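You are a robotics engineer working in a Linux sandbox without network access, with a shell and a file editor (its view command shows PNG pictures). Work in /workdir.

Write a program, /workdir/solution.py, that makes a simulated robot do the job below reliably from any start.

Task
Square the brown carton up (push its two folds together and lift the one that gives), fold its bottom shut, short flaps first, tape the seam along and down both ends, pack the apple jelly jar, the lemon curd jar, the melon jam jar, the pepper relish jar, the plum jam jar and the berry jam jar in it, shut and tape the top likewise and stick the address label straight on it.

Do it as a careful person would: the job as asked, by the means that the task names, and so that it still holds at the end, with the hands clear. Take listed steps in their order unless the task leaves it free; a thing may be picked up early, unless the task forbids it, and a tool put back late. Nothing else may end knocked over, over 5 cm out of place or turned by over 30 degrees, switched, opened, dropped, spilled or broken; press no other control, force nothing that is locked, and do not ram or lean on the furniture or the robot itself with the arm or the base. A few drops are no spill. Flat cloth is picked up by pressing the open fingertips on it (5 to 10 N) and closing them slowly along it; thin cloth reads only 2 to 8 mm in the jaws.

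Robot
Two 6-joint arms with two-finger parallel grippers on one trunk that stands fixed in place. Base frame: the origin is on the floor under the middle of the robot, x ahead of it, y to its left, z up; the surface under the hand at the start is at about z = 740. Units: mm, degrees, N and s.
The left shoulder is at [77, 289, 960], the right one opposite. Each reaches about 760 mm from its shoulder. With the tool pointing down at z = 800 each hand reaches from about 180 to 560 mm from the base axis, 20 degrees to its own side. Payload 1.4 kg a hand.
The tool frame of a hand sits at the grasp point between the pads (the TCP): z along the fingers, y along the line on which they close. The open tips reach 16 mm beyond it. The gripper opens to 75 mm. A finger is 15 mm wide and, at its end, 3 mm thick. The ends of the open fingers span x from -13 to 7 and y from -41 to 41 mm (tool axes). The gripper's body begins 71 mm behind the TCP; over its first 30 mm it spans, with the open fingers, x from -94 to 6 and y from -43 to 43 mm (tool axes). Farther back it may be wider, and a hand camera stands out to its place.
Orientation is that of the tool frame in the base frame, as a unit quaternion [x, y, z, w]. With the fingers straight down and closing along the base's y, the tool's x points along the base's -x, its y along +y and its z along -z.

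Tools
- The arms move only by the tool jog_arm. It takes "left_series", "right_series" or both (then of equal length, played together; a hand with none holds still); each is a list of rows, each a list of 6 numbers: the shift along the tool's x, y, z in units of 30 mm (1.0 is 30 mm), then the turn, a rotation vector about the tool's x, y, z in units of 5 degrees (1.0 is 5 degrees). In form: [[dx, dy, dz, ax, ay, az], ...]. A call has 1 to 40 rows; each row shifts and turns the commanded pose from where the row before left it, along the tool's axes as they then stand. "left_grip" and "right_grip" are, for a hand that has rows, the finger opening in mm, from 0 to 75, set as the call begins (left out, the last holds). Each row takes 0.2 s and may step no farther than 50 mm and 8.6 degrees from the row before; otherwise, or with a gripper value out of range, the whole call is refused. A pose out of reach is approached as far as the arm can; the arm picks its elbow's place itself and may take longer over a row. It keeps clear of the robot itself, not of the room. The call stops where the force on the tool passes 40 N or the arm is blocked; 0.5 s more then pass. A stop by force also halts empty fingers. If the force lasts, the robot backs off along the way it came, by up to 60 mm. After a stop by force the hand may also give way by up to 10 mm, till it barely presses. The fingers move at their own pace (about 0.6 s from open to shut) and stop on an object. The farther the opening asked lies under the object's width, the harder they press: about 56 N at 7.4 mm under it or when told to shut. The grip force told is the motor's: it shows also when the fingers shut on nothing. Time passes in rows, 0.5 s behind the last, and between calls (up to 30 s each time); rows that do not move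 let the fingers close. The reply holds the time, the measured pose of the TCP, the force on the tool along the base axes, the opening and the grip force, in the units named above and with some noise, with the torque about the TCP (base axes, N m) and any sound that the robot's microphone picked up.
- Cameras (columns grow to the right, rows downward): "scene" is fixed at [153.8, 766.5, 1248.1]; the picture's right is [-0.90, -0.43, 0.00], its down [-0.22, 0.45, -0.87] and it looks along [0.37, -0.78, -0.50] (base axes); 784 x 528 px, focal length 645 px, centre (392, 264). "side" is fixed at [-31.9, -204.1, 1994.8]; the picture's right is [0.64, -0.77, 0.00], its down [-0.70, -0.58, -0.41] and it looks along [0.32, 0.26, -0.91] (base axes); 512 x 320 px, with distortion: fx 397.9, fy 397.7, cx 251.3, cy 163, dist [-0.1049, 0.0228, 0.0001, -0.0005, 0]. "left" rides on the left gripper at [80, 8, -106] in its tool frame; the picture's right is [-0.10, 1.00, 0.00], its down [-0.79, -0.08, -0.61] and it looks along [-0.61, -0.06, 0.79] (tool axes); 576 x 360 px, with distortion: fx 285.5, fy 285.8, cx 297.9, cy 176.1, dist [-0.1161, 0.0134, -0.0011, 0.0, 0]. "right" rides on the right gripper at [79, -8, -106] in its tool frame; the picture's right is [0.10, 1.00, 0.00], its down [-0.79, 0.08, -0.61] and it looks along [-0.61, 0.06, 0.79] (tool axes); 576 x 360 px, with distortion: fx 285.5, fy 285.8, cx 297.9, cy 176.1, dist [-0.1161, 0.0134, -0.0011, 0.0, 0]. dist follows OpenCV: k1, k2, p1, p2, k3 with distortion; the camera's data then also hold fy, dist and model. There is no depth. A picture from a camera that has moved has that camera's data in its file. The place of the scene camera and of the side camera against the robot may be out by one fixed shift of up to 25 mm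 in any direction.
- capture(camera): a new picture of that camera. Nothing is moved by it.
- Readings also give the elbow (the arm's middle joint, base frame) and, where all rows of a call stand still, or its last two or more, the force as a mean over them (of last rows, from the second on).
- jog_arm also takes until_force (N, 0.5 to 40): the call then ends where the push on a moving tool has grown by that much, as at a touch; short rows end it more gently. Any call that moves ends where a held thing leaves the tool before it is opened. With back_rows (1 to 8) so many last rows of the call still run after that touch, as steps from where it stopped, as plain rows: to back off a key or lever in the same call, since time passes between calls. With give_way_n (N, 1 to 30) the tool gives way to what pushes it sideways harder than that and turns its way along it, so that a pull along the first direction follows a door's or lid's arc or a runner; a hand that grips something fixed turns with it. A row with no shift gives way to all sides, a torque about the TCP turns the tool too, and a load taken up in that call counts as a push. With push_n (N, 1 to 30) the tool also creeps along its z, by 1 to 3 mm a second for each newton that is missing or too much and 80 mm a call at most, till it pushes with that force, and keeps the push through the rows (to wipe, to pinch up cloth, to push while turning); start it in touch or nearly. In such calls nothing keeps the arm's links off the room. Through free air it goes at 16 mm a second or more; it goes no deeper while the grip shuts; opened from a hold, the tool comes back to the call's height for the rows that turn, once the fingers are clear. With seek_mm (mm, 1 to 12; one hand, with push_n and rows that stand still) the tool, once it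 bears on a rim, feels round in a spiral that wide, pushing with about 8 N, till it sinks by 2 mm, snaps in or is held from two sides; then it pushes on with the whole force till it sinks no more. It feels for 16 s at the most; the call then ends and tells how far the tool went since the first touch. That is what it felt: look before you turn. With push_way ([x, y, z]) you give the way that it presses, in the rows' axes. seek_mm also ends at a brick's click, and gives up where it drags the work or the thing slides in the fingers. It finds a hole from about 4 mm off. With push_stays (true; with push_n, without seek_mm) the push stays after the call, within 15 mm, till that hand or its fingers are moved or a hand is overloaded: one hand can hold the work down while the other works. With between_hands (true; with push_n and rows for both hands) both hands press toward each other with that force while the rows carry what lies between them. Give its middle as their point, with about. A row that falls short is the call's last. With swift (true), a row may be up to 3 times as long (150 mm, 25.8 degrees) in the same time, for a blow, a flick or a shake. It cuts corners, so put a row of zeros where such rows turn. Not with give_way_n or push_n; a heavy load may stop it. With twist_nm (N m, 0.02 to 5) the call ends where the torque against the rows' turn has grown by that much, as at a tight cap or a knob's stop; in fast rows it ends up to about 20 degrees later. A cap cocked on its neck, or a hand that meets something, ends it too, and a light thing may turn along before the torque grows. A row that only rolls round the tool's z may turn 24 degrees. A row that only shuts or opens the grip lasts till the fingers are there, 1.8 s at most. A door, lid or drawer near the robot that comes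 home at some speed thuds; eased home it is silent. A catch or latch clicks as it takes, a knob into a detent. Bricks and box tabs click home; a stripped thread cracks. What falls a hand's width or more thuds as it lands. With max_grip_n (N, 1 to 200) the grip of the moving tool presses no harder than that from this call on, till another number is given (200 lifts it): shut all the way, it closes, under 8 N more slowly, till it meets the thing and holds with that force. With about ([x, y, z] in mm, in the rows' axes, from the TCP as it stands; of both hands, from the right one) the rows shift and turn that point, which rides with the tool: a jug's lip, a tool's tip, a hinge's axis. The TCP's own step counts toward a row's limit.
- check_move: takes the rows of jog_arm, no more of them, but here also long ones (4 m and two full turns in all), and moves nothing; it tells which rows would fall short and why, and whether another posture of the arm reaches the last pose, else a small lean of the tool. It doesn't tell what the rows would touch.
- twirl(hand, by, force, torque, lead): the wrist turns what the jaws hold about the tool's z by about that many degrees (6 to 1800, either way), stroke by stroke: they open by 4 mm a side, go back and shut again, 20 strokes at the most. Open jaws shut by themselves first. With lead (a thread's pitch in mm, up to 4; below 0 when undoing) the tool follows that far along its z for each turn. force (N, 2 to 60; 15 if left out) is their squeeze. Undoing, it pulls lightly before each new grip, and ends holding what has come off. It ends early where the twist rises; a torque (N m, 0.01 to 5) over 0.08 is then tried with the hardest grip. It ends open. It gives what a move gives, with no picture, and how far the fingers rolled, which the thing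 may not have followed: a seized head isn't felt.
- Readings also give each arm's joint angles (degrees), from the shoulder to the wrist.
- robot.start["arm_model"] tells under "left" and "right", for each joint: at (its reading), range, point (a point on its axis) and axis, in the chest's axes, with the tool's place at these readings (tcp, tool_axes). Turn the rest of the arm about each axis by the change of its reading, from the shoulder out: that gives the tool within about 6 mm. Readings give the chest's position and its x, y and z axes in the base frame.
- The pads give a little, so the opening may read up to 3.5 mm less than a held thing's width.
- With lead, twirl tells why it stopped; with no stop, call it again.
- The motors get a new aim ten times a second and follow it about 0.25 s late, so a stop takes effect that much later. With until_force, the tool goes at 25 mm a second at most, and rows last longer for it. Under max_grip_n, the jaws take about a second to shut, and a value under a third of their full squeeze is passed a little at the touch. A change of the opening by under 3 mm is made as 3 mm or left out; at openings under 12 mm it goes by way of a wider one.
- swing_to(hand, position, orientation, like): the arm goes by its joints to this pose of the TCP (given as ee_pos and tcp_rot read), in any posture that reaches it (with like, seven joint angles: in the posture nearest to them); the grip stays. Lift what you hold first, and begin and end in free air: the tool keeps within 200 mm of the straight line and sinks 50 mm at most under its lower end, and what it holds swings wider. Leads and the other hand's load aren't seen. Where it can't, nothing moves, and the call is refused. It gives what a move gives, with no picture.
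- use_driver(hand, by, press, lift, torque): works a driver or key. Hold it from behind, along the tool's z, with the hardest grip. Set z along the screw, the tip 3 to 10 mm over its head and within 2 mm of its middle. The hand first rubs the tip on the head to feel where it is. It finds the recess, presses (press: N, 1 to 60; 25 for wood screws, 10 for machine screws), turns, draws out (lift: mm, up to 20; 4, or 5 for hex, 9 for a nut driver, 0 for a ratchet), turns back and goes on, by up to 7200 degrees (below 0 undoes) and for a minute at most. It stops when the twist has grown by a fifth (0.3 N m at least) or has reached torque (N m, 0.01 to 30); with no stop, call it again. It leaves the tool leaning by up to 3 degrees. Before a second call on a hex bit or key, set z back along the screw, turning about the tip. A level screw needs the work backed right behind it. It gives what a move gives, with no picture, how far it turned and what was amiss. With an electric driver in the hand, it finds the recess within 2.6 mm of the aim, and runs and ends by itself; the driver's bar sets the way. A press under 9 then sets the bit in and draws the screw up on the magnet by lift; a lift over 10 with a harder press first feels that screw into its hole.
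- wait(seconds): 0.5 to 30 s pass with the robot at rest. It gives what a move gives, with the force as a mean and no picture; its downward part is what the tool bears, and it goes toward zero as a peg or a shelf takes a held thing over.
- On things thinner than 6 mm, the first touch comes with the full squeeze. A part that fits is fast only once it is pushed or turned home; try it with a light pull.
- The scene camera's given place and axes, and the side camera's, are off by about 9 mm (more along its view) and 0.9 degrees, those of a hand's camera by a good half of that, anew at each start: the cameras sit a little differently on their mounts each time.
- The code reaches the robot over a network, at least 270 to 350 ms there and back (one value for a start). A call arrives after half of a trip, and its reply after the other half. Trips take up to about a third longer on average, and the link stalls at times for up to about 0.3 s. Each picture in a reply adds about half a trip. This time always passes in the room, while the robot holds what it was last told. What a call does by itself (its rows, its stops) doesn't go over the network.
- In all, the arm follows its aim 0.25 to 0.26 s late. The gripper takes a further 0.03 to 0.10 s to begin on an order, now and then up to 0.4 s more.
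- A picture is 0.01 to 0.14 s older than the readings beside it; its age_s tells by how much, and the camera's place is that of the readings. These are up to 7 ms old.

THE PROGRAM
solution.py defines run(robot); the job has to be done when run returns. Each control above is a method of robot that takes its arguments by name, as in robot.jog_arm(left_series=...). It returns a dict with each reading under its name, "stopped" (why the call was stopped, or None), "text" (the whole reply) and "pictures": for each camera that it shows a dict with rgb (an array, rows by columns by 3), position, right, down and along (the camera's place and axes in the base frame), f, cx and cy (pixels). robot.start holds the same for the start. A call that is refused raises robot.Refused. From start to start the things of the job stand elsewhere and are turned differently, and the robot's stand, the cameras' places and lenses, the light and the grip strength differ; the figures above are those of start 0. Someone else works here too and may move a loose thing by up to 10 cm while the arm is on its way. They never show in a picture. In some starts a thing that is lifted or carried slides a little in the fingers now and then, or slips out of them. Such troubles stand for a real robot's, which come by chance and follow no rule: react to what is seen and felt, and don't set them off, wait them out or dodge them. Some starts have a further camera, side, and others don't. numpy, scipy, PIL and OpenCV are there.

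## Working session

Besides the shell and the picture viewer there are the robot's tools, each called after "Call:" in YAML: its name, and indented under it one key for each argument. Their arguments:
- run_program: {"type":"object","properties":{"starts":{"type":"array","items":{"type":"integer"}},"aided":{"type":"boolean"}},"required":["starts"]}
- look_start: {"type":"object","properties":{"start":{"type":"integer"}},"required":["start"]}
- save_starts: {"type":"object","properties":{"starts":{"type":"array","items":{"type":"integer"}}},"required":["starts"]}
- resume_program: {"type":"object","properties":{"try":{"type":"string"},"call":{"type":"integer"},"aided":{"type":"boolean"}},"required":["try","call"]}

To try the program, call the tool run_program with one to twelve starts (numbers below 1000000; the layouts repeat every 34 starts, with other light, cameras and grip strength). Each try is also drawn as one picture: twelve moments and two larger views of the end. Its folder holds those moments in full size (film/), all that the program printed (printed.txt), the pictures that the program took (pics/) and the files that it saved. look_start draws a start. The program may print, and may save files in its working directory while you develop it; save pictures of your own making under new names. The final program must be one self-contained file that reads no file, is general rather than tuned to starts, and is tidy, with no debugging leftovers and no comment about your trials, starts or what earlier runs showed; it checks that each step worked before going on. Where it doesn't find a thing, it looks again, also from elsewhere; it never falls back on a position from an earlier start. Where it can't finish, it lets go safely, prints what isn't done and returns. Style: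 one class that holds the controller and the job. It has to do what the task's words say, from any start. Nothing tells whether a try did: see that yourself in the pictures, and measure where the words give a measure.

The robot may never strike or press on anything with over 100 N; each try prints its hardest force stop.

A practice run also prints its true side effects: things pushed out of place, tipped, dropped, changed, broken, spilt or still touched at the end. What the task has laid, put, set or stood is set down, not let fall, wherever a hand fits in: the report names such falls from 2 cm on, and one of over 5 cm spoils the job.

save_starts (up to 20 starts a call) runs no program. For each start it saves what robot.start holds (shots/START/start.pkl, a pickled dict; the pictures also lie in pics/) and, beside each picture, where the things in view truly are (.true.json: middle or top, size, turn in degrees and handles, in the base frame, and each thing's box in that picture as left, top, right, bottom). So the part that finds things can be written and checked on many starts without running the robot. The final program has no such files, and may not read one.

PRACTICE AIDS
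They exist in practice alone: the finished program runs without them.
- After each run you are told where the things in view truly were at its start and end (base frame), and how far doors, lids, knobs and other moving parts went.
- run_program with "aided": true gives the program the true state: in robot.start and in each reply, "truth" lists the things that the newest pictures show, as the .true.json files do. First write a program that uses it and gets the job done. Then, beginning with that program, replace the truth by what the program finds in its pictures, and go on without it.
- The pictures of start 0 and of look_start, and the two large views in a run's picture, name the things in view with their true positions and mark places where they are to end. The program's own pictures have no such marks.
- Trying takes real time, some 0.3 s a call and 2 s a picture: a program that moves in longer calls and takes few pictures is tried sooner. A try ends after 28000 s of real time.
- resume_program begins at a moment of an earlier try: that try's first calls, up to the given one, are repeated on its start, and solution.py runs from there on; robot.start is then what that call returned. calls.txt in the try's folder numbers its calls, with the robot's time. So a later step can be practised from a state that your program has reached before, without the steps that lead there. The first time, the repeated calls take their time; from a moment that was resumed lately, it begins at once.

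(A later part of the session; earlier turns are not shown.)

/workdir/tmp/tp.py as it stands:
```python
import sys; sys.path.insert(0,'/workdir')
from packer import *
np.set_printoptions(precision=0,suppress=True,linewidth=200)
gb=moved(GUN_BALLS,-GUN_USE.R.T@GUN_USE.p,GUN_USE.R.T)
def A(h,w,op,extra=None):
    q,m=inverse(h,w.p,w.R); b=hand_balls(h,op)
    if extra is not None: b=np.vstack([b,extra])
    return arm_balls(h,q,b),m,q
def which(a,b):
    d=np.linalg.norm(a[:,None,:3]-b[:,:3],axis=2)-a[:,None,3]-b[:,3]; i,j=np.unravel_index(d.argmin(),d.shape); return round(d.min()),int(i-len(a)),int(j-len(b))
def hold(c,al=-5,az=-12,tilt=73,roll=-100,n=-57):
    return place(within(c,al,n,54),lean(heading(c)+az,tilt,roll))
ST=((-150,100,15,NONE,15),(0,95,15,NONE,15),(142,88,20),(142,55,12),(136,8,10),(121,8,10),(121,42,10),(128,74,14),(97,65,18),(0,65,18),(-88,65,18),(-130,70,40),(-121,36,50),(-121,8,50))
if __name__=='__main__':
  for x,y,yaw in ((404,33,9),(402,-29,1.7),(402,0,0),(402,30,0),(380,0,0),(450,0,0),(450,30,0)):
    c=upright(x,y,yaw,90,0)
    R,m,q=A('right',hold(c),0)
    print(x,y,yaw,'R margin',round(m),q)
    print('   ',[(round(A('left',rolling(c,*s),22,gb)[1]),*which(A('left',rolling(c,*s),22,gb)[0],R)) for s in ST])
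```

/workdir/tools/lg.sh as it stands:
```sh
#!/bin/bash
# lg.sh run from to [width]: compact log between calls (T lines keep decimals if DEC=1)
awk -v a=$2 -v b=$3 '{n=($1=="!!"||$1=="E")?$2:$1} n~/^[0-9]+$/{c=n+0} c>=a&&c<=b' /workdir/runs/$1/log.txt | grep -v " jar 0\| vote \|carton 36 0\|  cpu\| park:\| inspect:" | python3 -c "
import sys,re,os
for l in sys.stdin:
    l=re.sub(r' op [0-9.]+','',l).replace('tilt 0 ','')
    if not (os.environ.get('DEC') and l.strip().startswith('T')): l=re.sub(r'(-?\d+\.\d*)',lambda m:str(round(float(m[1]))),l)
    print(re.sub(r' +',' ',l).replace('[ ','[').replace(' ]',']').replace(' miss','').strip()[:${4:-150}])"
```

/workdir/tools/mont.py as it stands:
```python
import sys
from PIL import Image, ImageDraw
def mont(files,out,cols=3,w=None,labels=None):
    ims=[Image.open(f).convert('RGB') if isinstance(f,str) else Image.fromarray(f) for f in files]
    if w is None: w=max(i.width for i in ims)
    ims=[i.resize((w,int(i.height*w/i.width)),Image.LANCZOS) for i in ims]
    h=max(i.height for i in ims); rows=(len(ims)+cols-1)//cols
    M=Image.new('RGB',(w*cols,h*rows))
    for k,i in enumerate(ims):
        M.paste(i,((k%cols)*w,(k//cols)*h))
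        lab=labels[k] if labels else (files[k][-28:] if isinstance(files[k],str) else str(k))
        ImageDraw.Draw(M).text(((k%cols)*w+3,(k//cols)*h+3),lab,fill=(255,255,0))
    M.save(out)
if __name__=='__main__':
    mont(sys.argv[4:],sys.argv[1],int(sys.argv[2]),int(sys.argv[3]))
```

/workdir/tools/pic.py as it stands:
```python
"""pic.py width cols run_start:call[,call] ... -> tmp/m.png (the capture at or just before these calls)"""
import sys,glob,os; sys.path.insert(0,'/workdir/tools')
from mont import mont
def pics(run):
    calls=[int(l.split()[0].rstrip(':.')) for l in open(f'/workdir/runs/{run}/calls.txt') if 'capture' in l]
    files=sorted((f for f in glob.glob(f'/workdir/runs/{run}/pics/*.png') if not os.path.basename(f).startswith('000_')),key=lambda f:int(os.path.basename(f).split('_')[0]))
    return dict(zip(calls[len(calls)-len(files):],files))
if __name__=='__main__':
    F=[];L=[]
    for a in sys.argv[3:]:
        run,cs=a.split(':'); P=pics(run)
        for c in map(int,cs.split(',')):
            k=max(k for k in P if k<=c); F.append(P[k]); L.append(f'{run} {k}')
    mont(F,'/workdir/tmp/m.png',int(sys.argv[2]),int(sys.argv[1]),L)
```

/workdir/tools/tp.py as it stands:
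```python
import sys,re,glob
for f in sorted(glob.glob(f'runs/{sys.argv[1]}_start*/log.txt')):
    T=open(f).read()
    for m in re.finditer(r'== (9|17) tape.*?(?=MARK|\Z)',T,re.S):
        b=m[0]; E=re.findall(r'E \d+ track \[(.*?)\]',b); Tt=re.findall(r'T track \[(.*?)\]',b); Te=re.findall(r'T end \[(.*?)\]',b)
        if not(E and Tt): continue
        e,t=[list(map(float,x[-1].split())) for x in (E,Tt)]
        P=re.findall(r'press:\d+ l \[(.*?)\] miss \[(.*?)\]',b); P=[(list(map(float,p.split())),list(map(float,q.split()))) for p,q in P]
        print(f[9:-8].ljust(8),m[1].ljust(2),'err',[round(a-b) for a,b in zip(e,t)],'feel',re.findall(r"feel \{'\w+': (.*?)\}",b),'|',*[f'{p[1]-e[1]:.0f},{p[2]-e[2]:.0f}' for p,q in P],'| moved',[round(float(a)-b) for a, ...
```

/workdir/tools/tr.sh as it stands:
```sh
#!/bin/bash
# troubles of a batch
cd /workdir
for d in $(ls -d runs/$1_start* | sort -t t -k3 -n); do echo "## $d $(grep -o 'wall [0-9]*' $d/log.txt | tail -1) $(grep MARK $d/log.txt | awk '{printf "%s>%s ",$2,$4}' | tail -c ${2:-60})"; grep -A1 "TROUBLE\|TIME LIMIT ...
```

```bash
cd /workdir; tools/tr.sh 127 | cut -c1-200 | sed 's/; the commanded pose is now the measured one//'; python tools/tp.py 127
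```

```text
## runs/127_start37 wall 2705 717 15>738 16>782 17>800 18>840 19>864 20>890 21>926 22>930 
 116 move the jars aside the right hand missed the berry jam	 at [clear_table:1663, pick_jar:1621, take:1527, require:984]
## runs/127_start43 wall 345 1>78 
 175 move the jars aside the left hand missed the apple jelly	 at [clear_table:1663, pick_jar:1621, take:1527, require:984]
 192 move the jars aside stopped in row 7 (left hand): the arm was blocked	 at [clear_table:1663, pick_jar:1616, go:1121, move:1099, play:1085]
 207 move the jars aside the left hand is held up	 at [clear_table:1663, pick_jar:1615, go:1123, settle:1107, require:984]
 228 move the jars aside the left hand is held up	 at [clear_table:1663, pick_jar:1616, go:1123, settle:1107, require:984]
 250 move the jars aside the left hand missed the apple jelly	 at [clear_table:1663, pick_jar:1621, take:1527, require:984]
 280 move the jars aside the fingertips only caught the near side of the apple jelly	 at [clear_table:1663, pick_jar:1619]
 311 move the jars aside the left hand is held up	 at [clear_table:1663, pick_jar:1616, go:1123, settle:1107, require:984]
 337 move the jars aside cannot reach the apple jelly	 at [clear_table:1659, require:984]
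## runs/127_start53 wall 1635 52 4>273 5>302 6>324 7>379 8>419 9>443 10>481 11>512 12>529 
 350 fold the bottoms left flap a short flap does not go down	 at [<lambda>:2225, fold_short_flap:1928, require:984]
 557 pack the jars the pepper relish does not stay in its place	 at [pack:1678, pick_jar:1613, approach:1494]
 589 pack the jars the pepper relish does not stay in its place	 at [pack:1678, pick_jar:1613, approach:1494]
 619 pack the jars the pepper relish does not stay in its place	 at [pack:1678, pick_jar:1613, approach:1494]
 646 pack the jars the pepper relish does not stay in its place	 at [pack:1678, pick_jar:1613, approach:1494]
 675 pack the jars the pepper relish does not stay in its place	 at [pack:1678, pick_jar:1613, approach:1494]
 705 pack the jars the pepper relish does not stay in its place	 at [pack:1678, pick_jar:1613, approach:1494]
 733 pack the jars the pepper relish does not stay in its place	 at [pack:1678, pick_jar:1613, approach:1494]
 762 pack the jars the pepper relish does not stay in its place	 at [pack:1678, pick_jar:1613, approach:1494]
## runs/127_start58 wall 2824 706 15>728 16>766 17>785 18>824 19>847 20>872 21>911 22>915 
 559 pack the jars the right hand missed the pepper relish	 at [pack:1678, pick_jar:1621, take:1527, require:984]
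## runs/127_start59 wall 2755 685 15>706 16>742 17>761 18>798 19>821 20>832 21>866 22>870 
 115 move the jars aside stopped in row 5 (right hand): the held thing left the tool	 at [clear_table:1664, travel:1217, play:1085]
 572 pack the jars stopped in row 5 (right hand): the held thing left the tool	 at [pack:1680, travel:1217, play:1085]
## runs/127_start61 wall 2884 2 15>734 16>772 17>793 18>832 19>958 20>969 21>1004 22>1008 
 153 move the jars aside stopped in row 8 (right hand): the held thing left the tool	 at [clear_table:1664, travel:1217, play:1085]
 856 put the tape gun back the gun does not stay in its place	 at [return_gun:2042, move_gun:2014, take_gun:1994, approach:1494]
 929 put the tape gun back the gun does not go back to its place	 at [return_gun:2043]
## runs/127_start62 wall 2600 652 15>675 16>713 17>734 18>772 19>794 20>805 21>840 22>844 
## runs/127_start63 wall 1088 1>79 2>174 3>207 4>229 5>248 6>270 7>290 8>326 
 334 tack the bottom stopped in row 22 (left hand): the held thing left the tool	 at [tack:2078, travel:1217, play:1085]
 356 tack the bottom cannot find the gun	 at [tack:2074, ready_gun:2019, seek:1481]
 376 tack the bottom cannot find the gun	 at [tack:2074, ready_gun:2019, seek:1481]
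 396 tack the bottom cannot find the gun	 at [tack:2074, ready_gun:2019, seek:1481]
 416 tack the bottom cannot find the gun	 at [tack:2074, ready_gun:2019, seek:1481]
 436 tack the bottom cannot find the gun	 at [tack:2074, ready_gun:2019, seek:1481]
 456 tack the bottom cannot find the gun	 at [tack:2074, ready_gun:2019, seek:1481]
 476 tack the bottom cannot find the gun	 at [tack:2074, ready_gun:2019, seek:1481]
## runs/127_start64 wall 2560 630 15>649 16>688 17>706 18>746 19>766 20>777 21>814 22>818 
## runs/127_start65 wall 2665 686 15>707 16>743 17>761 18>800 19>823 20>834 21>869 22>873 
 365 tack the bottom the tape does not stick	 at [tack:2083, require:984]
## runs/127_start66 wall 2084 >327 9>344 10>382 11>397 12>415 13>598 14>625 15>646 16>684 
 694 tack the top stopped in row 3 (left hand): the arm was blocked	 at [tack:2079, go:1123, settle:1118, play:1085]
 699 tack the top row 15 steps farther than a row can; nothing moved	 at [put_back:2252, bring_down:1545, travel:1217, play:1074]
 703 tack the top there is no free way for the left hand	 at [put_back:2252, bring_down:1545, travel:1211, require:984]
 707 tack the top there is no free way for the left hand	 at [put_back:2252, bring_down:1545, travel:1211, require:984]
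 711 tack the top there is no free way for the left hand	 at [put_back:2252, bring_down:1545, travel:1211, require:984]
 715 tack the top there is no free way for the left hand	 at [put_back:2252, bring_down:1545, travel:1211, require:984]
 719 tack the top there is no free way for the left hand	 at [put_back:2252, bring_down:1545, travel:1211, require:984]
 723 tack the top there is no free way for the left hand	 at [put_back:2252, bring_down:1545, travel:1211, require:984]
## runs/127_start67 wall 2543 633 15>656 16>692 17>712 18>751 19>774 20>799 21>834 22>838 
start37  9  err [-1, 1, 1] feel ['-4.7', '4.0'] | -123,-1 -123,-0 -121,44 -118,49 118,31 117,30 117,1 118,-2 | moved [1, 3]
start37  17 err [-1, 2, 1] feel ['-2.4', '-0.1'] | -124,3 -124,4 -123,39 -123,41 119,40 118,41 118,4 117,3 | moved [0, 0]
start53  9  err [0, 2, 1] feel ['-4.6', '1.5'] | -122,-4 -119,-4 -113,50 -118,54 123,30 123,30 122,1 124,-3 | moved [0, 4]
start58  9  err [3, 3, 1] feel ['-7.6', '6.6'] | -117,-5 -117,-4 -113,41 -113,44 123,32 122,33 122,1 122,0 | moved [1, 2]
start58  17 err [0, 0, 2] feel ['-5.5', '7.0'] | -115,-2 -114,-1 -113,39 -115,40 122,30 121,30 120,-4 120,-6 | moved [0, 0]
start59  9  err [0, 1, 1] feel ['-4.4', '3.3'] | -123,1 -123,1 -65,60 -112,60 117,34 116,33 115,3 116,3 | moved [0, -1]
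start59  17 err [0, 1, 2] feel ['-2.8', '5.4'] | -124,-3 -123,-3 -121,36 -122,38 117,37 115,38 114,-1 115,-2 | moved [0, 1]
start61  9  err [1, 0, 1] feel ['-4.8', '7.4'] | -124,-3 -123,-3 -85,56 -112,55 117,30 116,28 116,-2 117,-4 | moved [1, 2]
start61  17 err [0, 1, 2] feel ['-3.9', '5.9'] | -123,-1 -122,-2 -121,38 -122,41 115,38 113,37 113,-2 113,-4 | moved [0, 1]
start62  9  err [0, 2, 1] feel ['-3.3', '-1.3'] | -123,-4 -122,-4 -118,46 -120,48 123,34 122,35 121,4 122,3 | moved [0, 4]
start62  17 err [-1, 2, 2] feel ['-1.2', '-0.4'] | -123,-1 -123,-1 -120,34 -122,36 120,38 117,38 117,1 118,-0 | moved [0, 0]
start64  9  err [0, 2, 1] feel ['-4.2', '0.7'] | -125,-4 -122,-5 -121,48 -124,51 118,33 116,32 116,2 116,1 | moved [0, 3]
start64  17 err [-1, 2, 2] feel ['-2.6', '1.0'] | -126,-0 -124,-1 -123,35 -124,38 114,38 112,38 112,1 113,-0 | moved [0, 0]
start65  9  err [-1, 0, 1] feel ['-3.1', '2.0'] | -126,-2 -126,-0 -121,54 -124,56 115,35 113,33 113,4 114,2 | moved [2, 1]
start65  17 err [-2, -1, 2] feel ['-2.2', '-0.0'] | -126,2 -124,3 -123,39 -124,40 120,41 118,42 118,4 118,2 | moved [0, 1]
start66  9  err [1, 0, 1] feel ['-4.1', '3.3'] | -122,-1 -121,-2 -120,43 -124,49 119,30 118,29 118,2 118,-2 | moved [2, 1]
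start67  9  err [0, 2, 1] feel ['-3.0', '6.2'] | -126,-1 -125,-0 -122,42 -121,44 115,30 114,28 114,1 114,-2 | moved [-1, 3]
start67  17 err [-1, 1, 2] feel ['-1.6', '5.9'] | -126,2 -124,3 -121,39 -125,39 115,34 112,35 112,-4 112,-5 | moved [0, 1]
```

```bash
cd /workdir; tools/lg.sh 127_start66 682 704 220 | cut -c1-220; echo; tools/lg.sh 127_start63 326 358 200 | cut -c1-200
```

```text
682 fold_long_flaps:1987 r [427 -24 858] [8 6 11]
T end [420 55 792] yaw -1 corner 87 bt=90 ft=88 lt=90 rb=90 rt=90
J lem[-72 -40 -23] app[-73 33 -23] ber[68 -31 -23] pep[71 45 -23] mel[-9 -37 -25] plu[-6 36 -27]
MARK 16 call 684 t 1807
== 16 tack the top
685 approach:1487 l [436 388 823] [0 -1 3]
686 approach:1487 l [439 390 821] [3 2 1]
687 approach:1487 l [433 389 818] [-3 0 -2]
688 gun 1 1
688 locate gun 24 True [490 352 -50] moved [0 1 -1] err [1 -1 0]
689 take_gun:1996 l [434 390 745] [-2 -1 0]
690 take:1526 l [435 390 745] [-1 0 0]
690 take left gun 22 [-2 -1 -1]
691 take_gun:1999 l [432 388 760] [-4 -2 -5]
692 tack:2078 l [428 275 901] [-3 0 -3]
693 tack:2079 l [418 75 874] [-5 0 -7]
!! 694 stopped in row 3 (left hand): the arm was blocked; the commanded pose is now the measured one []
694 TROUBLE tack the top stopped in row 3 (left hand): the arm was blocked; the commanded pose is now the measured one
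at ['tack:2079', 'go:1123', 'settle:1118', 'play:1085']
T trouble [420 54 792] yaw -1 corner 87 bt=87 ft=84 rb=90 rt=90
J lem[-72 -39 -22] app[-73 34 -22] ber[68 -30 -23] pep[71 46 -23] mel[-8 -37 -25] plu[-6 37 -27]
698 put_back:2250 l [447 104 1077] [2 -1 5]
699 TROUBLE tack the top row 15 steps farther than a row can; nothing moved
at ['put_back:2252', 'bring_down:1545', 'travel:1217', 'play:1074']
T trouble [420 54 792] yaw -1 corner 87 bt=84 ft=77 rb=90 rt=90
J lem[-72 -39 -23] app[-73 34 -23] ber[68 -30 -23] pep[71 46 -23] mel[-8 -36 -25] plu[-6 37 -27]
703 put_back:2250 l [447 104 1078] [0 0 0]
703 TROUBLE tack the top there is no free way for the left hand
at ['put_back:2252', 'bring_down:1545', 'travel:1211', 'require:984']
T trouble [420 54 792] yaw -1 corner 87 bt=84 ft=76 rb=90 rt=90
J lem[-72 -39 -23] app[-73 34 -23] ber[68 -30 -23] pep[71 46 -23] mel[-8 -37 -25] plu[-6 37 -27]

327 approach:1487 l [452 478 823] [2 3 3]
328 approach:1487 l [450 476 822] [1 2 2]
329 gun 1 1
329 locate gun 24 True [510 447 -39] moved [1 0 1] err [3 -1 2]
330 take_gun:1996 l [452 476 748] [2 1 3]
331 take_gun:1996 l [452 475 746] [1 1 1]
332 take:1526 l [451 474 746] [1 0 1]
332 take left gun 22 [0 0 -1]
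333 take_gun:1999 l [448 472 761] [-2 -2 -4]
!! 334 stopped in row 22 (left hand): the held thing left the tool; the commanded pose is now the measured one ['heard: thud']
334 TROUBLE tack the bottom stopped in row 22 (left hand): the held thing left the tool; the commanded pose is now the measured one
at ['tack:2078', 'travel:1217', 'play:1085']
T trouble [408 -25 866] yaw 2 corner 87 bb=87 bt=0 fb=87 ft=3 lb=90 rb=90
338 put_back:2250 l [493 246 1146] [6 -2 22]
339 release:1533 l [494 246 1150] [6 -3 26]
340 withdraw:2263 l [449 246 1178] [2 -1 0]
341 release:1533 r [421 -95 936] [7 5 5]
342 withdraw:2263 r [414 -133 994] [-2 1 -1]
== 8 tack the bottom
347 locate gun 36 False [474 178 -39] moved [0 0 0] err None
347 gun 0 0
347 locate gun 144 False [474 178 -39] moved [0 0 0] err None
347 gun 0 0
347 locate gun 144 False [474 178 -39] moved [0 0 0] err None
350 gun 0 0
350 locate gun 36 False [474 178 -39] moved [0 0 0] err [-205 104 148]
350 gun 0 0
350 locate gun 144 False [474 178 -39] moved [0 0 0] err [-205 104 148]
350 gun 0 0
350 locate gun 192 False [474 178 -39] moved [0 0 0] err [-205 104 148]
353 gun 0 0
353 locate gun 36 False [474 178 -39] moved [0 0 0] err None
353 gun 0 0
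353 locate gun 144 False [474 178 -39] moved [0 0 0] err None
353 gun 0 0
353 locate gun 240 False [474 178 -39] moved [0 0 0] err None
356 gun 0 0
356 locate gun 36 False [474 178 -39] moved [0 0 0] err None
356 gun 0 0
356 locate gun 144 False [474 178 -39] moved [0 0 0] err None
356 gun 0 0
356 locate gun 288 False [474 178 -39] moved [0 0 0] err None
356 TROUBLE tack the bottom cannot find the gun
at ['tack:2074', 'ready_gun:2019', 'seek:1481']
T trouble [410 -28 866] yaw 0 corner 87 bb=53 fb=53 ft=2 lb=89 lt=-1
```

```bash
cd /workdir; tools/lg.sh 127_start53 528 560 200 | cut -c1-160; echo; tools/lg.sh 127_start43 154 337 200 | cut -c1-130 | grep -v -E "approach|withdraw|release|^at|^T |=="
```

```text
534 carton 120 0
E 538 track [390 -21 794] yaw -1 corner 91 [0 2 2 2]
T track [390 -18 793] yaw -2 tilt 1 corner 87 bb=90 bt=1 ft=-1 lt=0 rt=0
540 approach:1487 r [430 -569 845] [0 -6 2]
541 approach:1487 r [430 -562 842] [0 0 -1]
542 locate pepper relish 24 True [406 -594 0] moved [-11 -10 0] err [-4 -14 0]
543 approach:1487 r [382 -598 839] [0 0 -4]
544 approach:1487 r [379 -597 839] [-2 1 -4]
545 approach:1487 r [381 -600 840] [0 -2 -2]
546 locate pepper relish 24 True [428 -585 0] moved [21 9 0] err [17 -4 0]
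547 approach:1487 r [439 -558 846] [3 2 3]
548 approach:1487 r [440 -560 843] [3 0 0]
549 approach:1487 r [436 -559 843] [-1 1 0]
550 locate pepper relish 24 True [405 -595 0] moved [-23 -10 0] err [-6 -15 0]
551 approach:1487 r [378 -599 841] [-2 0 -2]
552 approach:1487 r [378 -600 841] [-2 0 -2]
553 locate pepper relish 24 True [428 -585 0] moved [23 10 0] err [17 -4 0]
554 approach:1487 r [437 -560 845] [1 0 2]
555 approach:1487 r [438 -562 844] [2 -2 1]
556 approach:1487 r [432 -559 839] [-5 1 -4]
557 locate pepper relish 24 True [409 -599 0] moved [-18 -14 0] err [-2 -18 0]
557 TROUBLE pack the jars the pepper relish does not stay in its place
at ['pack:1678', 'pick_jar:1613', 'approach:1494']
T trouble [390 -17 793] yaw -2 tilt 1 corner 87 bt=1 ft=-1 lb=90 lt=0

154 take:1526 r [596 -33 775] [-1 -1 0]
154 take right plum jam 50 [-2 -1 -2]
155 pick_jar:1622 r [600 -31 800] [3 1 0]
156 clear_table:1664 r [393 -497 800] [-1 -3 0]
157 set_down:1537 r [393 -498 783] [0 -4 0]
158 set_down:1539 r [394 -498 780] [0 -4 7]
159 set_down:1541 r [393 -498 780] [0 -4 3]
161 clear_table:1668 r [367 -482 843] [-4 -1 -2]
162 locate plum jam 24 True [397 -499 0] moved [4 -5 0] err [-1 -1 0]
167 locate apple jelly 24 True [757 99 0] moved [-9 5 0] err [-11 7 0]
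168 pick_jar:1615 l [746 109 803] [2 2 4]
169 pick_jar:1615 l [745 106 798] [1 -1 -1]
170 pick_jar:1616 l [762 99 790] [4 0 15]
171 pick_jar:1616 l [761 99 789] [4 0 14]
172 pick_jar:1616 l [762 98 788] [4 -1 13]
173 pick_jar:1616 l [761 98 787] [3 -1 12]
174 pick_jar:1617 l [761 97 786] [4 -2 12]
175 take:1526 l [761 97 787] [4 -2 12]
175 take left apple jelly 40 [4 -2 12]
175 TROUBLE move the jars aside the left handed the apple jelly
189 locate apple jelly 24 True [758 94 0] moved [0 -5 0] err [-18 5 0]
190 pick_jar:1615 l [743 92 802] [0 -2 2]
191 pick_jar:1615 l [743 95 800] [0 1 0]
!! 192 stopped in row 7 (left hand): the arm was blocked; the commanded pose is now the measured one []
192 TROUBLE move the jars aside stopped in row 7 (left hand): the arm was blocked; the commanded pose is now the measured one
205 locate apple jelly 24 True [769 93 0] moved [11 -1 0] err [-7 3 0]
206 pick_jar:1615 l [764 98 819] [7 -2 20]
207 pick_jar:1615 l [742 103 772] [-14 3 -27]
207 TROUBLE move the jars aside the left hand is held up
220 locate apple jelly 24 True [757 96 0] moved [-12 3 0] err [-19 6 0]
224 locate apple jelly 24 True [768 95 0] moved [11 0 0] err [-8 6 0]
225 pick_jar:1615 l [763 103 821] [7 -2 22]
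226 pick_jar:1615 l [755 103 798] [-1 -2 0]
227 pick_jar:1616 l [767 95 788] [-1 0 13]
228 pick_jar:1616 l [746 96 743] [-22 0 -32]
228 TROUBLE move the jars aside the left hand is held up
241 locate apple jelly 24 True [769 94 0] moved [1 -2 0] err [-7 4 0]
242 pick_jar:1615 l [756 104 802] [0 2 3]
243 pick_jar:1615 l [758 103 801] [2 1 2]
244 pick_jar:1615 l [756 101 799] [0 0 0]
245 pick_jar:1616 l [774 94 787] [4 0 12]
246 pick_jar:1616 l [772 93 780] [3 0 5]
247 pick_jar:1616 l [771 93 787] [2 -1 12]
248 pick_jar:1616 l [767 93 773] [-2 -1 -2]
249 pick_jar:1617 l [768 92 773] [-1 -2 -2]
250 take:1526 l [768 92 773] [-2 -1 -2]
250 take left apple jelly 40 [-2 -1 -2]
250 TROUBLE move the jars aside the left handed the apple jelly
264 locate apple jelly 24 True [755 91 0] moved [-15 -3 0] err [-27 8 0]
268 locate apple jelly 24 True [778 86 0] moved [23 -5 0] err [-5 3 0]
272 locate apple jelly 24 True [775 85 0] moved [-2 -1 0] err [-7 2 0]
273 pick_jar:1615 l [763 89 808] [2 -2 10]
274 pick_jar:1615 l [760 91 793] [-1 1 -6]
275 pick_jar:1615 l [760 92 792] [-1 1 -6]
276 pick_jar:1616 l [776 85 776] [0 0 2]
277 pick_jar:1617 l [780 84 782] [5 -2 7]
!! 278 stopped in row 3 (left hand): the held thing left the tool; the commanded pose is now the measured one []
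279 draw_nearer:1608 l [743 94 786] [10 -7 11] r [315 -344 974] [-4 2 0]
279 draw_nearer:1608 l [743 94 786] [10 -7 11]
280 TROUBLE move the jars aside the fingertips only caught the near side of the apple jelly
292 locate apple jelly 24 False [742 98 0] moved [0 0 0] err [-42 16 0]
295 locate apple jelly 36 True [783 82 0] moved [41 -15 0] err [0 1 0]
300 locate apple jelly 24 True [764 95 0] moved [-19 12 0] err [-19 13 0]
303 locate apple jelly 24 True [777 84 0] moved [13 -10 0] err [-6 3 0]
306 locate apple jelly 24 True [776 84 0] moved [-1 0 0] err [-7 3 0]
307 pick_jar:1615 l [764 86 812] [2 -3 13]
308 pick_jar:1615 l [759 88 794] [-2 -2 -6]
309 pick_jar:1615 l [760 88 788] [-2 -2 -11]
310 pick_jar:1615 l [762 89 805] [0 -1 6]
311 pick_jar:1616 l [776 86 812] [0 2 37]
311 TROUBLE move the jars aside the left hand is held up
323 flat 0 0
323 locate flat 36 False [483 204 2] moved [0 0 0] err [76 -27 3]
323 flat 1 1
323 locate flat 144 True [408 231 -1] moved [-76 27 -3] err [1 0 0]
324 slide:1581 l [406 335 794] [-3 -2 -4]
325 slide:1581 r [403 130 800] [-4 4 2]
326 slide:1582 l [407 336 797] [-2 0 -1] r [410 128 801] [3 1 3]
327 slide:1582 r [407 126 799] [0 0 1]
328 slide:1583 l [401 337 757] [-7 1 4] r [399 117 759] [-8 -10 6]
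329 slide:1583 l [401 337 757] [-8 1 0] r [399 116 760] [-8 -10 1]
329 feel {'left': -4, 'right': -7}
330 slide:1589 l [441 31 758] [1 6 0] r [441 -187 761] [0 -2 1]
331 slide:1593 l [440 31 758] [2 10 0] r [441 -187 760] [0 -3 1]
332 slide:1593 l [440 31 758] [3 15 0] r [441 -187 760] [0 -4 1]
333 slide:1594 l [439 19 807] [2 3 0] r [440 -185 808] [-1 -3 -2]
337 flat 0 1
337 locate flat 36 True [447 -71 -1] moved [7 9 -1] err [-2 -2 0]
337 TROUBLE move the jars aside cannot reach the apple jelly
```

```bash
cd /workdir; python tools/pic.py 420 3 127_start53:542,546,550 127_start63:329,335,350 127_start66:688,695,700 127_start43:167,241,272; tail -5 runs/127_start66/calls.txt; grep -n "^69[0-9]" runs/127_start66/calls.txt
```

```text
729 1879.0 s swing_to
730 1880.8 s jog_arm
731 1883.9 s jog_arm
732 1889.3 s jog_arm
733 1894.2 s jog_arm
690:690 1821.2 s jog_arm
691:691 1822.8 s jog_arm
692:692 1830.8 s jog_arm
693:693 1834.1 s jog_arm
694:694 1836.0 s jog_arm
695:695 1836.3 s capture
696:696 1837.5 s swing_to
697:697 1838.6 s swing_to
698:698 1839.9 s jog_arm
699:699 1840.9 s capture
```

View /workdir/tmp/m.png

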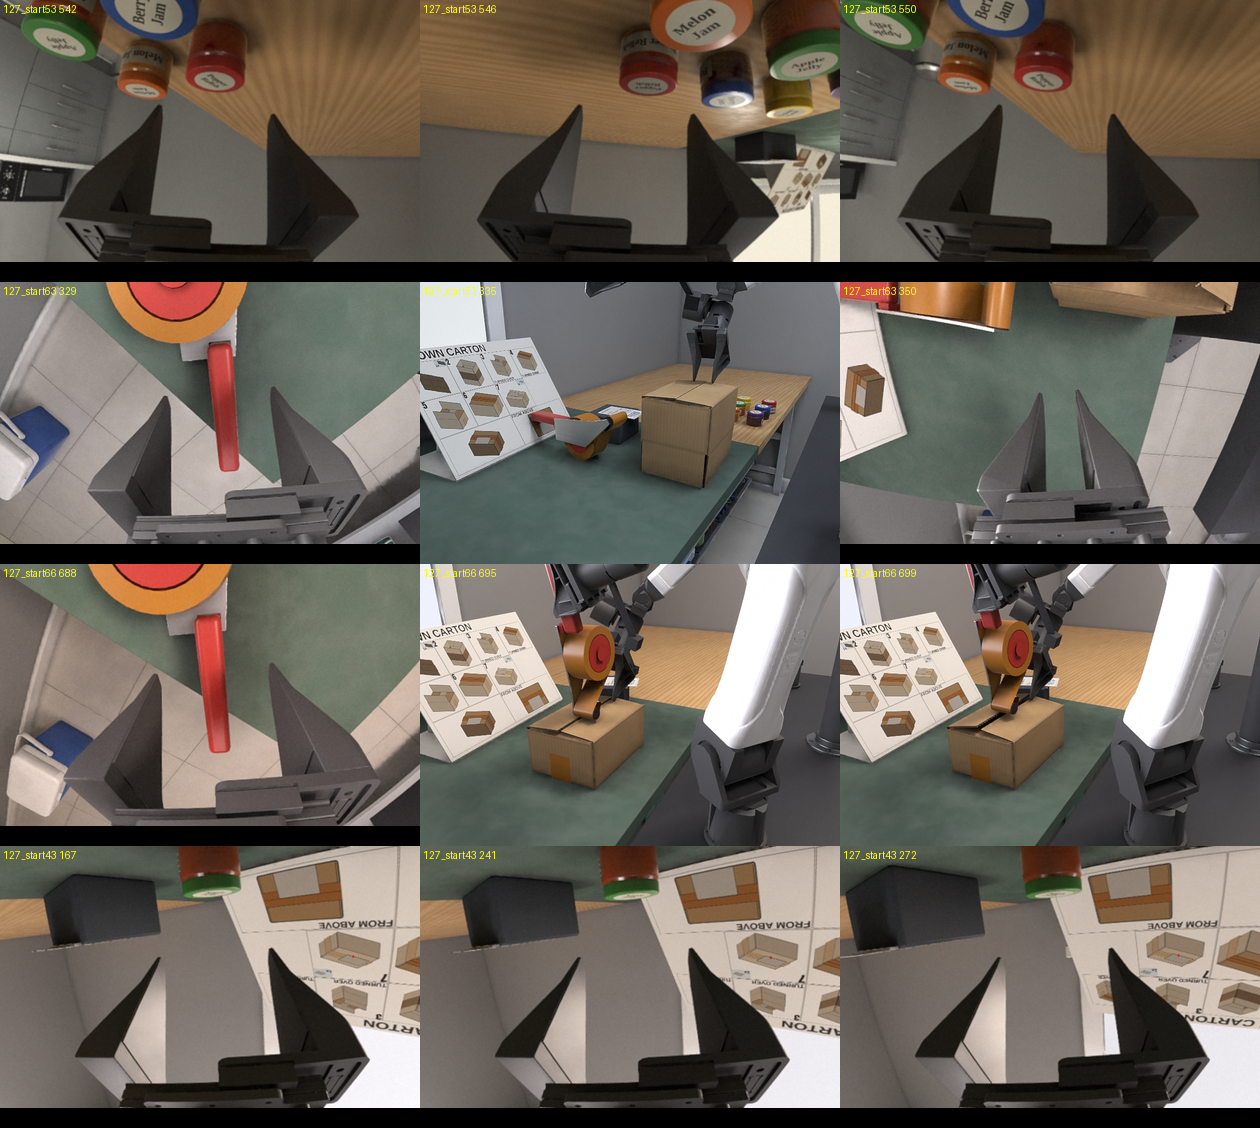

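```bash
cd /workdir; cat src/50_seeing.py; cat src/20_model.py
```

```text
    # ------------------------------------------------------------ seeing

    def view_of(self, camera, picture):
        """A picture as a view; a hand's camera is placed by the arm's joints."""
        rgb, f, centre = rectified(picture, self.gains[camera])
        p, R = camera_pose(picture)
        arms = np.vstack([self.arm_now(hand) for hand in HANDS])
        if camera in HANDS:
            seat, seat_axes = self.seat[camera]
            state = self.links(camera, inverse(camera, p - R @ seat_axes.T @ seat, R @ seat_axes.T)[0])
        else:
            state = (p, R)
        view = self.located(View(camera, rgb, p, R, f, centre, arms, state, {}), self.error)
        if camera in HANDS:
            own = moved(self.balls(camera), *true_pose(camera, state, self.error[camera]))
            arms = np.vstack([own, self.arm_now(OTHER[camera])])
        return view._replace(arms=arms[np.linalg.norm(arms[:, :3] - view.p, axis=1) > arms[:, 3] + 32])

    def located(self, view, error):
        """A view with its camera where the errors put it."""
        if view.camera in HANDS:
            (p, R), (seat, seat_axes) = true_pose(view.camera, view.state, error[view.camera]), self.seat[view.camera]
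            mount = error[view.camera][MOUNT]
            return view._replace(p=p + R @ (seat + mount[:3]), R=R @ turn(mount[3:]) @ seat_axes)
        (p, R), off = view.state, error[view.camera]
        return view._replace(p=p + off[:3], R=turn(off[3:]) @ R)

    def look(self, *cameras):
        return [self.view_of(c, self.robot.capture(camera=c)["pictures"][c]) for c in cameras]

    def viewpoints(self, hand, target, distances):
        """Free way points from which a hand's camera sees a target past the fingers, with their postures."""
        seat, seat_axes = self.seat[hand]
        sight, clearance = seat_axes @ unit(vec(0, -0.2, 1)), self.clearance(hand)
        for azimuth, tilt, roll, distance in product(range(-180, 180, 20), (0.01, 15, 30, 45), range(-180, 180, 30), distances):
            R = lean(azimuth, tilt, roll)
            way = Way(target - R @ (seat + sight * distance), R)
            if (R @ sight)[2] < -0.65:
                q, margin = self.reach(hand, way)
                if margin > 8 and clearance(q) > CLEAR:
                    yield way, q

    def park(self, *hands):
        for hand in hands:
            self.travel(hand, self.parking[hand])

    def choose_parking(self, scene):
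        """Places for idle hands from which they hide little of the table from the scene camera."""
        spots = vec(*product(range(300, 601, 50), range(-200, 301, 50), (760, 860)))
        for hand in HANDS:
            ways = [Way(shoulder(hand) + rz(azimuth * SIDE[hand]) @ vec(out, 0, up), lean(azimuth * SIDE[hand], tilt))
                    for azimuth in (10, 30, 50, 75) for out, up, tilt in ((260, 30, 0), (300, 110, 25), (320, 220, 55))]
            seen = [visible(scene._replace(arms=self.arm(hand, self.reach(hand, way)[0], self.balls(hand))), spots).mean()
                    for way in ways]
            self.parking[hand] = ways[np.argmax(seen + np.linspace(0.05, 0, len(ways)))]

    def tour(self, hand, target, count):
        """Pictures of a target from postures that differ as much as may be."""
        ways, postures = zip(*self.viewpoints(hand, target, (290, 360, 440)))
        postures = np.array(postures) * (1.5, 1.5, 1.5, 1, 1, 0.5)
        chosen = [np.linalg.norm(postures - postures.mean(0), axis=1).argmin()]
        while len(chosen) < count:
            chosen.append(np.linalg.norm(postures[:, None] - postures[chosen], axis=2).min(1).argmax())
        views, last = [], chosen[0]
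        while chosen:
            last = chosen.pop(np.linalg.norm(postures[chosen] - postures[last], axis=1).argmin())
            self.travel(hand, ways[last], grip=75)
            self.rest(hand)
            views += self.look(hand)
        self.park(hand)
        return views

    def inspect(self, hand, target, distance=330, rank=0):
        """A picture of a target, from above if that can be had; rank picks other viewpoints."""
        now = self.posture(hand)
        sight = self.seat[hand][1][:, 2]
        ways = sorted(self.viewpoints(hand, target, (distance, 1.25 * distance, 1.6 * distance)), key=lambda w:
                      np.linalg.norm(w[1] - now) / 2 + 150 * (w[0].R @ sight)[2] + np.linalg.norm(w[0].p - target) / 3)
        if not ways:
            return []
        self.travel(hand, ways[rank * 7 % len(ways)][0])
        self.rest(hand)
        return self.look(hand)

    # ------------------------------------------------------------ finding things

    def candidates(self, name, views, near, reach, step, turns=(0,), count=1):
        """The likeliest places (x, y, yaw) of a thing around a place, each with its score."""
        shape, tone, _ = KINDS[name]
        found = peaks(*search(views, tone, placed(shape, *near),
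                              vec(*near[:2], TABLE + 40), reach, step, turns), count)
        return [(near + change, score) for change, score in found]

    def refined(self, name, views, rough):
        """A thing's place fitted to its edges, and the share of them that was found."""
        shape, tone, _ = KINDS[name]
        points = placed(shape, *rough).points
        views = sorted(views, key=lambda v: -visible(v, points).mean() * unit(v.p - points[0])[2] / np.linalg.norm(v.p - points[0]))
        return fit(views[:6], tone, lambda v: placed(shape, *v), rough,
                   (10, 10, 0 if name in JAR_HUES else 5), (6, 4, 3), slack=1.5)

    def find(self, name, views, near, reach, turns=(0,), step=6, least=0.3):
        """Look for a thing in pictures and note its place; False if it is not there."""
        for rough, score in self.candidates(name, views, near, reach, step, turns):
            where, share = self.refined(name, views, rough)
            self.note(name, score, share)
            if score > least and share > least / 1.5:
                self.places[name] = slits_to_the_left(views, where) if name == "flat" else where
                return True
        return False

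    def find_jars(self, views, near, reach):
        """Look for jars, told apart by their lids; gives the places of those seen."""
        seen, others = {}, self.obstacles(["table", "clutter", "flat", "carton", "gun", *JAR_HUES])
        for rough, score in self.candidates("apple jelly", views, vec(*near[:2], 0), reach, 4, count=9):
            where, share = self.refined("apple jelly", views, rough)
            lid = colours_at(views, np.vstack([circle(vec(*where[:2], JAR_TOP - down), radius).points
                                               for radius, down in ((20, 0), (24, 4))]))
            self.note('jar', score, share)
            if score > 0.2 and share > 0.3 and len(lid) and block_gap(vec([*where[:2], TABLE + 20, 3]), others) > 0:
                votes = {name: hue_share(lid, hue) for name, hue in JAR_HUES.items()}
                name = max(votes, key=votes.get)
                self.note('vote', name, votes[name])
                if votes[name] > 0.45:
                    seen.setdefault(name, where)
        return seen

    # ------------------------------------------------------------ calibrating

    def flat_edges(self, view):
        """The flat carton's edges in a picture whose camera may be some degrees out."""
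        tone, rough = lit_card_tone, self.places["flat"]
        start = [*self.candidates("flat", [view], rough, 70, 10, np.arange(-15, 16, 3)), (rough, 0)][0][0]

        def model(v):
            return posed(FLAT_OUTLINE._replace(points=FLAT_OUTLINE.points - Z * TABLE),
                         vec(v[0], v[1], TABLE + v[3]), turn((v[4], v[5], 0)) @ rz(v[2]))
        values, share = fit([view], tone, model, np.r_[start, NONE], (25, 25, 4, 15, 3, 3), (16, 10, 6, 4, 3), 0)
        return [(view, {"flat": snap(view, tone, model(values), 3)})] if share > 0.5 else []

    def edges_in(self, views, names, reach):
        """For each view the edges near where these things are expected."""
        shapes = {name: placed(KINDS[name].shape, *self.places[name]) for name in names}
        return [(view, {name: snap(self.located(view, self.error), KINDS[name].tone, shapes[name], reach)
                        for name in names}) for view in views]

    def bundle(self, sightings, tips):
        """Fit the errors of arms and cameras, and the things' places, to the edges and fingertips seen."""
        names = list(sightings[0][1])
        start = {**self.error, **{name: self.places[name] for name in names}}
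        ends = np.cumsum([len(part) for part in start.values()])[:-1]

        def misses(values):
            trial = dict(zip(start, np.split(values, ends)))
            points = {name: KINDS[name].shape.points @ rz(trial[name][2]).T + (*trial[name][:2], 0) for name in names}
            out = []
            for view, edges in sightings:
                view = self.located(view, trial)
                out += [misfit(view, points[name], edges[name]) / 3 for name in names]
            for hand, (view, pixels) in tips.items():
                p, R = true_pose(hand, view.state, trial[hand])
                out += [(project(self.located(view, trial), p + FINGERS[:, 0, 1] @ R.T) - pixels).ravel() / 3] * 20
            return np.concatenate(out)
        values = np.concatenate(list(start.values()))
        mean = np.concatenate([part * (name in names) for name, part in start.items()])
        spread = np.concatenate([ARM_SPREAD, ARM_SPREAD, SCENE_SPREAD] + [(90, 90, 20 * (name not in JAR_HUES)) for name in names])
        for scale in (1.5, 0.5, 0.25):
            values = adjust(misses, values, mean, spread, scale, rounds=1)
        for name, part in zip(start, np.split(values, ends)):
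            (self.places if name in names else self.error)[name] = part
        self.way = {hand: Way(*self.pose(hand)) for hand in HANDS}
        return np.mean(np.abs(misses(values)) < 0.5)

    def calibrate(self, views, rough):
        """Find the arms' errors and the flat carton from the hands' pictures of it; gives the fingertips' pixels."""
        found = self.candidates("flat", views[::2], rough, 120, 20, np.arange(-90, 90, 7.5))
        self.require(found, "the flat carton is not to be seen")
        self.places["flat"] = found[0][0]
        tips = {}
        for hand in HANDS:
            own = [view for view in views if view.camera == hand]
            expected = project(own[0]._replace(p=self.seat[hand][0], R=self.seat[hand][1]), FINGERS)
            tips[hand] = own[0], np.array([edges[0, 1] + finger_shift(own, edges) for edges in expected])
        sightings = sum((self.flat_edges(view) for view in views), [])
        self.require(len(sightings) > len(views) / 2, "the flat carton's edges are not clear")
        self.bundle(sightings, tips)
        self.places["flat"] = slits_to_the_left([self.located(view, self.error) for view in views], self.places["flat"])
        self.require(self.bundle(self.edges_in(views, ["flat"], 6), tips) > 0.7, "the pictures of the carton disagree")
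        return tips

    def align_scene(self, scene, names):
        """Shift the scene camera so that it sees things about where the hands found them."""
        scene = self.located(scene, self.error)
        results = [search([scene], KINDS[name].tone, placed(KINDS[name].shape, *self.places[name]),
                          vec(*self.places[name][:2], TABLE), 72, 6) for name in names]
        total = sum(ndimage.maximum_filter(score, (1, 3, 3)) + score for score, _ in results)
        self.error["scene"][:2] -= results[0][1].reshape(-1, 3)[total.argmax(), :2]

    def tours(self):
        """Both hands' pictures of the flat carton, taken while it lay still."""
        for _ in range(3):
            before = self.look("scene")[0]
            found = self.candidates("flat", [before], vec(450, 130, 0), (220, 240), 20, np.arange(-90, 90, 7.5))
            self.require(found, "the flat carton is not to be seen")
            rough = found[0][0]
            views = [view for hand in HANDS for view in self.tour(hand, vec(rough[0], rough[1] + 30 * SIDE[hand] - 30, TABLE), 9)]
            after = self.look("scene")[0]
            spots = vec(*product(range(-240, 241, 4), range(-240, 241, 4), [TABLE + 10])) + (*rough[:2], 0)
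            pixels = project(after, spots[visible(after, spots)])
            if np.mean(abs(tone_at(after, lit_card_tone, pixels) - tone_at(before, lit_card_tone, pixels)) > 0.6) < 0.012:
                return views, after, rough
        raise self.Failed("the carton does not lie still")

    def survey(self):
        """Calibrate arms and cameras and find everything on the table."""
        self.choose_parking(self.view_of("scene", self.robot.start["pictures"]["scene"]))
        self.park(*HANDS)
        views, scene, rough = self.tours()
        tips = self.calibrate(views, rough)
        views = [self.located(view, self.error) for view in views]
        turns = np.arange(-40, 41, 8)
        for rank in range(4):
            for hand, targets in (("right", ((340, -170), (600, -140))), ("left", ((640, 40), (490, 420)))):
                views += sum((self.inspect(hand, vec(*target, TABLE + 40), rank=rank) for target in targets), [])
                self.park(hand)
            self.find("table edge", views, vec(270, 0, 0), (150, 0), least=0.1)
            self.find("leaflet", views, vec(770, 130, 0), (180, 200), turns[2:-2], 14)
            self.find("gun", views, vec(520, 430, 0), (220, 200), turns, 12)
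            self.find("label", views, vec(640, -150, 0), (200, 180), turns, 8)
            self.places.update(self.find_jars(views, (500, -50), 340))
            missing = sorted(KINDS.keys() - self.places.keys() - {"stuck label"})
            if not missing:
                break
        self.require(not missing, "not found: " + ", ".join(missing))
        names = ["flat", "gun", "label", *JAR_HUES]
        self.align_scene(scene, names)
        for reach in (7, 3):
            self.bundle(self.edges_in(views + [scene], names, reach), tips)
        del self.places["clutter"]


def droop(hand, q, effort):
    """How far the links stand from their motors under their weight and the torques that they exert."""
    weight = weight_torques(hand, q)
    return SAG * weight - FLEX * effort + LASH * np.tanh((weight - effort) / 0.05)


# What a start leaves unknown about an arm: its joints' zeros, the place and the tilt of its foot,
# and the place and the turn of its camera.
OFFSET, FOOT, TILT, MOUNT = slice(0, 6), slice(6, 9), slice(9, 12), slice(12, 18)
ARM_SPREAD = np.r_[1.2, 1.5, 1.5, 2.5, 1.7, 2.2, [6.0] * 3, 0.4, 0.4, 0, [5.0] * 3, [0.5] * 3]
SCENE_SPREAD = vec(15, 15, 15, 0.8, 0.8, 0.8)
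# The edges that outline the tip of an open finger in its hand's camera, in tool axes.
FINGER_EDGES = vec([[5, 37.5, 16.2], [-4, 37.5, 15.6]], [[-4, 37.5, 15.6], [-11, 37.5, 8.8]],
                   [[6.2, 40.5, 13.5], [6.2, 44.7, -8.5]])
FINGERS = np.array([FINGER_EDGES * (1, -1, 1), FINGER_EDGES])


def true_pose(hand, q, error):
    (p, R), tilt = forward(hand, q + error[OFFSET]), turn(error[TILT])
    return shoulder(hand) + error[FOOT] + tilt @ (p - shoulder(hand)), tilt @ R


def true_inverse(hand, p, R, error):
    tilt = turn(error[TILT])
    q = inverse(hand, shoulder(hand) + tilt.T @ (p - shoulder(hand) - error[FOOT]), tilt.T @ R)[0]
    return q - error[OFFSET]
```

```bash
cd /workdir; sed -n '/^def snap/,$p' src/36_vision.py; sed -n '/^def route/,$p' src/30_shapes.py; grep -n "jar" src/38_kinds.py
```

```text
def snap(view, tone, shape, reach):
    """Find the edges near a shape's outline: the points' numbers, the edge's pixel and normal for
    each of them, and how many points were looked for."""
    index, outward = outline(shape, view)
    keep = visible(view, shape.points[index])
    index, outward = index[keep], outward[keep]
    if not len(index):
        return index, np.zeros((0, 2)), np.zeros((0, 2)), 0
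    points = shape.points[index]
    pixels = project(view, points)
    normals = unit((project(view, points + shape.along[index]) - pixels)[:, ::-1] * (1, -1) + 1e-9)
    normals *= np.sign(((project(view, points + outward) - pixels) * normals).sum(1))[:, None]
    steps = np.arange(-reach - 4, reach + 4.1, 0.5)
    across = pixels[:, None] + steps[:, None] * normals[:, None]
    inside = ndimage.uniform_filter1d(tone_at(view, tone, across), 5, axis=1)
    colour = np.mean([sample(view.rgb, across + normals[:, None, ::-1] * (by, -by)) for by in (-1, 0, 1)], axis=0)
    colour = ndimage.gaussian_filter1d(np.sqrt(colour + 4), 1.2, axis=1)
    slope = np.linalg.norm(colour[:, 10:-6] - colour[:, 6:-10], axis=2)
    gate = np.maximum(inside[:, 3:-13] - inside[:, 13:-3], 0)
    crest = slope == ndimage.maximum_filter1d(slope, 3, axis=1)
    best = (crest * gate * np.sqrt(slope) * np.exp(-(steps[8:-8] / reach) ** 2 / 2))[:, 1:-1].argmax(1) + 1
    rows = np.arange(len(index))
    a, b, c = (slope[rows, best + k] for k in (-1, 0, 1))
    offset = steps[8:-8][best] + np.clip((a - c) / np.minimum(a - 2 * b + c, -1e-6), -1, 1) / 4
    found = (gate[rows, best] > 0.3) & crest[rows, best]
    return index[found], (pixels + offset[:, None] * normals)[found], normals[found], len(index)


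def misfit(view, points, edges):
    """By how many pixels the points of a shape miss the edges that were found for them."""
    index, pixels, normals, _ = edges
    return ((project(view, points[index]) - pixels) * normals).sum(1)


def finger_shift(views, edges):
    """How many pixels a finger lies from where its edges are expected in all pictures of its hand."""
    slopes = np.array([np.gradient(cv2.GaussianBlur(np.sqrt(view.rgb.astype(np.float32)), (0, 0), 0.8), axis=(1, 0))
                       for view in views])
    across = [np.tensordot(unit((b - a)[::-1] * (1, -1)), slopes, (0, 1)) for a, b in edges]
    strengths = [np.median(np.linalg.norm(slope, axis=-1), axis=0).astype(np.float32) for slope in across]
    best = np.zeros(2)
    for steps in (np.arange(-30, 31), np.arange(-1.5, 1.6, 0.125)):
        shifts = best + vec(*product(steps, steps))
        best = shifts[np.prod([sample(strength, np.linspace(a, b, 20) + shifts[:, None]).mean(1)
                               for strength, (a, b) in zip(strengths, edges)], axis=0).argmax()]
    return best


def colours_at(views, points):
    return np.vstack([sample(view.rgb, project(view, points))[visible(view, points)] for view in views])


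def hue_share(colours, own):
    """The share of colours that have a hue. Overexposure turns warm hues toward yellow."""
    hue, saturation, value = cv2.cvtColor(np.float32(colours[None] / 255), cv2.COLOR_RGB2HSV)[0].T
    fits = np.maximum(abs(wrap(hue - own)) < 8 + own / 15, 0.7 * ((value > 0.97) & (own < hue) & (hue < min(own + 32, 64))))
    return np.average(fits, weights=ramp(saturation, 0.08, 0.5) + 0.03)


def slits_to_the_left(views, flat):
    """The flat carton's place, or that turned by half, whichever has the dark slits where they belong."""
    def lightness(turned):
        slits = placed(FLAT_SLITS, *turned).points
        shades = [colours_at(views, slits + rz(turned[2]) @ Y * by) for by in range(-4, 5)]
        return min(shade.mean() for shade in shades) / max(shade.mean() for shade in shades) if all(map(len, shades)) else 0.85
    return min((flat, flat + (0, 0, 180)), key=lightness)


def adjust(misses, values, mean, spread, scale, rounds=2):
    """The values that make the misses small, with little heed to those far beyond scale, and
    that keep within their spread of their mean."""
    free = np.flatnonzero(spread)
    values = np.array(values, float)
    for _ in range(rounds):
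        now = misses(values)
        slopes = np.array([(misses(values + 0.01 * spread[k] * (np.arange(len(values)) == k)) - now) * 100
                           for k in free]).T
        away, step = (values - mean)[free] / spread[free], np.zeros(len(free))
        for tolerance in (3 * scale, 2 * scale, scale, scale, scale):
            weighted = slopes.T / (tolerance ** 2 + (now + slopes @ step) ** 2)
            step = -np.linalg.solve(weighted @ slopes + np.eye(len(free)), weighted @ now + away)
        values[free] += step * spread[free]
    return values


def fit(views, tone, model, values, spread, reaches=(10, 6, 4, 3), slack=1.0):
    """Fit a shape, made by model from values, to the edges in pictures, each of which may be
    `slack` pixels out. Gives the values and the share of the outline that was found."""
    count = len(values)
    mean = values = np.r_[values, np.zeros(2 * len(views))]
    spread = np.r_[spread, np.full(2 * len(views), slack)]
    shape_for = lru_cache(32)(lambda *v: model(vec(*v)))
    for reach in reaches:
        shape, shifts = shape_for(*values[:count]), values[count:].reshape(-1, 2)
        edges = [snap(view._replace(centre=view.centre + shift), tone, shape, reach) for view, shift in zip(views, shifts)]

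        def misses(values):
            points = shape_for(*values[:count]).points
            return np.concatenate([misfit(view._replace(centre=view.centre + shift), points, found) / 2
                                   for view, shift, found in zip(views, values[count:].reshape(-1, 2), edges)])
        values = adjust(misses, values, mean, spread, max(reach / 10, 0.4), rounds=1)
    return values[:count], (np.abs(misses(values)) < 0.9).sum() / (sum(e[3] for e in edges) + 5)
def route(start, goal, clearance, extra):
    """Joint waypoints of a short path between two postures that keeps CLEAR, or less near its
    ends where they have less. `extra` are postures worth passing through."""
    weights = vec(1, 1, 1, 0.5, 0.5, 0.3)
    ends = [(q, clearance(q) - 2) for q in (start, goal)]

    def free(q, need):
        return clearance(q) >= min(need, *(c + np.linalg.norm((q - end) * weights) for end, c in ends))

    def passable(a, b, need):
        count = 2 + int(np.linalg.norm((b - a) * weights) / 2)
        return all(free(a + (b - a) * t, need) for t in rng.permutation(np.linspace(0, 1, count + 1)[1:-1]))

    rng = np.random.default_rng(0)
    for need, samples in ((CLEAR, 0), (CLEAR, 80), (CLEAR / 2, 160), (3, 240)):
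        drawn = [start + (goal - start) * np.clip(rng.uniform(-0.3, 1.3), 0, 1)
                 + rng.normal(size=6) * rng.uniform(3, 25) for _ in range(samples)]
        nodes = np.array([start, goal] + [q for q in np.clip(extra + drawn, LOW + (4, 4, 22, 4, 4, 4), HIGH - 4) if free(q, need)])
        cost = np.linalg.norm((nodes[:, None] - nodes) * weights, axis=2) + 5
        known = set()
        for _ in range(400):
            before = dijkstra(cost, indices=1, return_predecessors=True)[1]
            if before[0] < 0:
                break
            path = [0]
            while path[-1] != 1:
                path.append(before[path[-1]])
            for a, b in zip(path, path[1:]):
                if (a, b) not in known and not passable(nodes[a], nodes[b], need):
                    cost[a, b] = cost[b, a] = 0
                    break
                known.add((a, b))
            else:
                return nodes[path]
    return None
```

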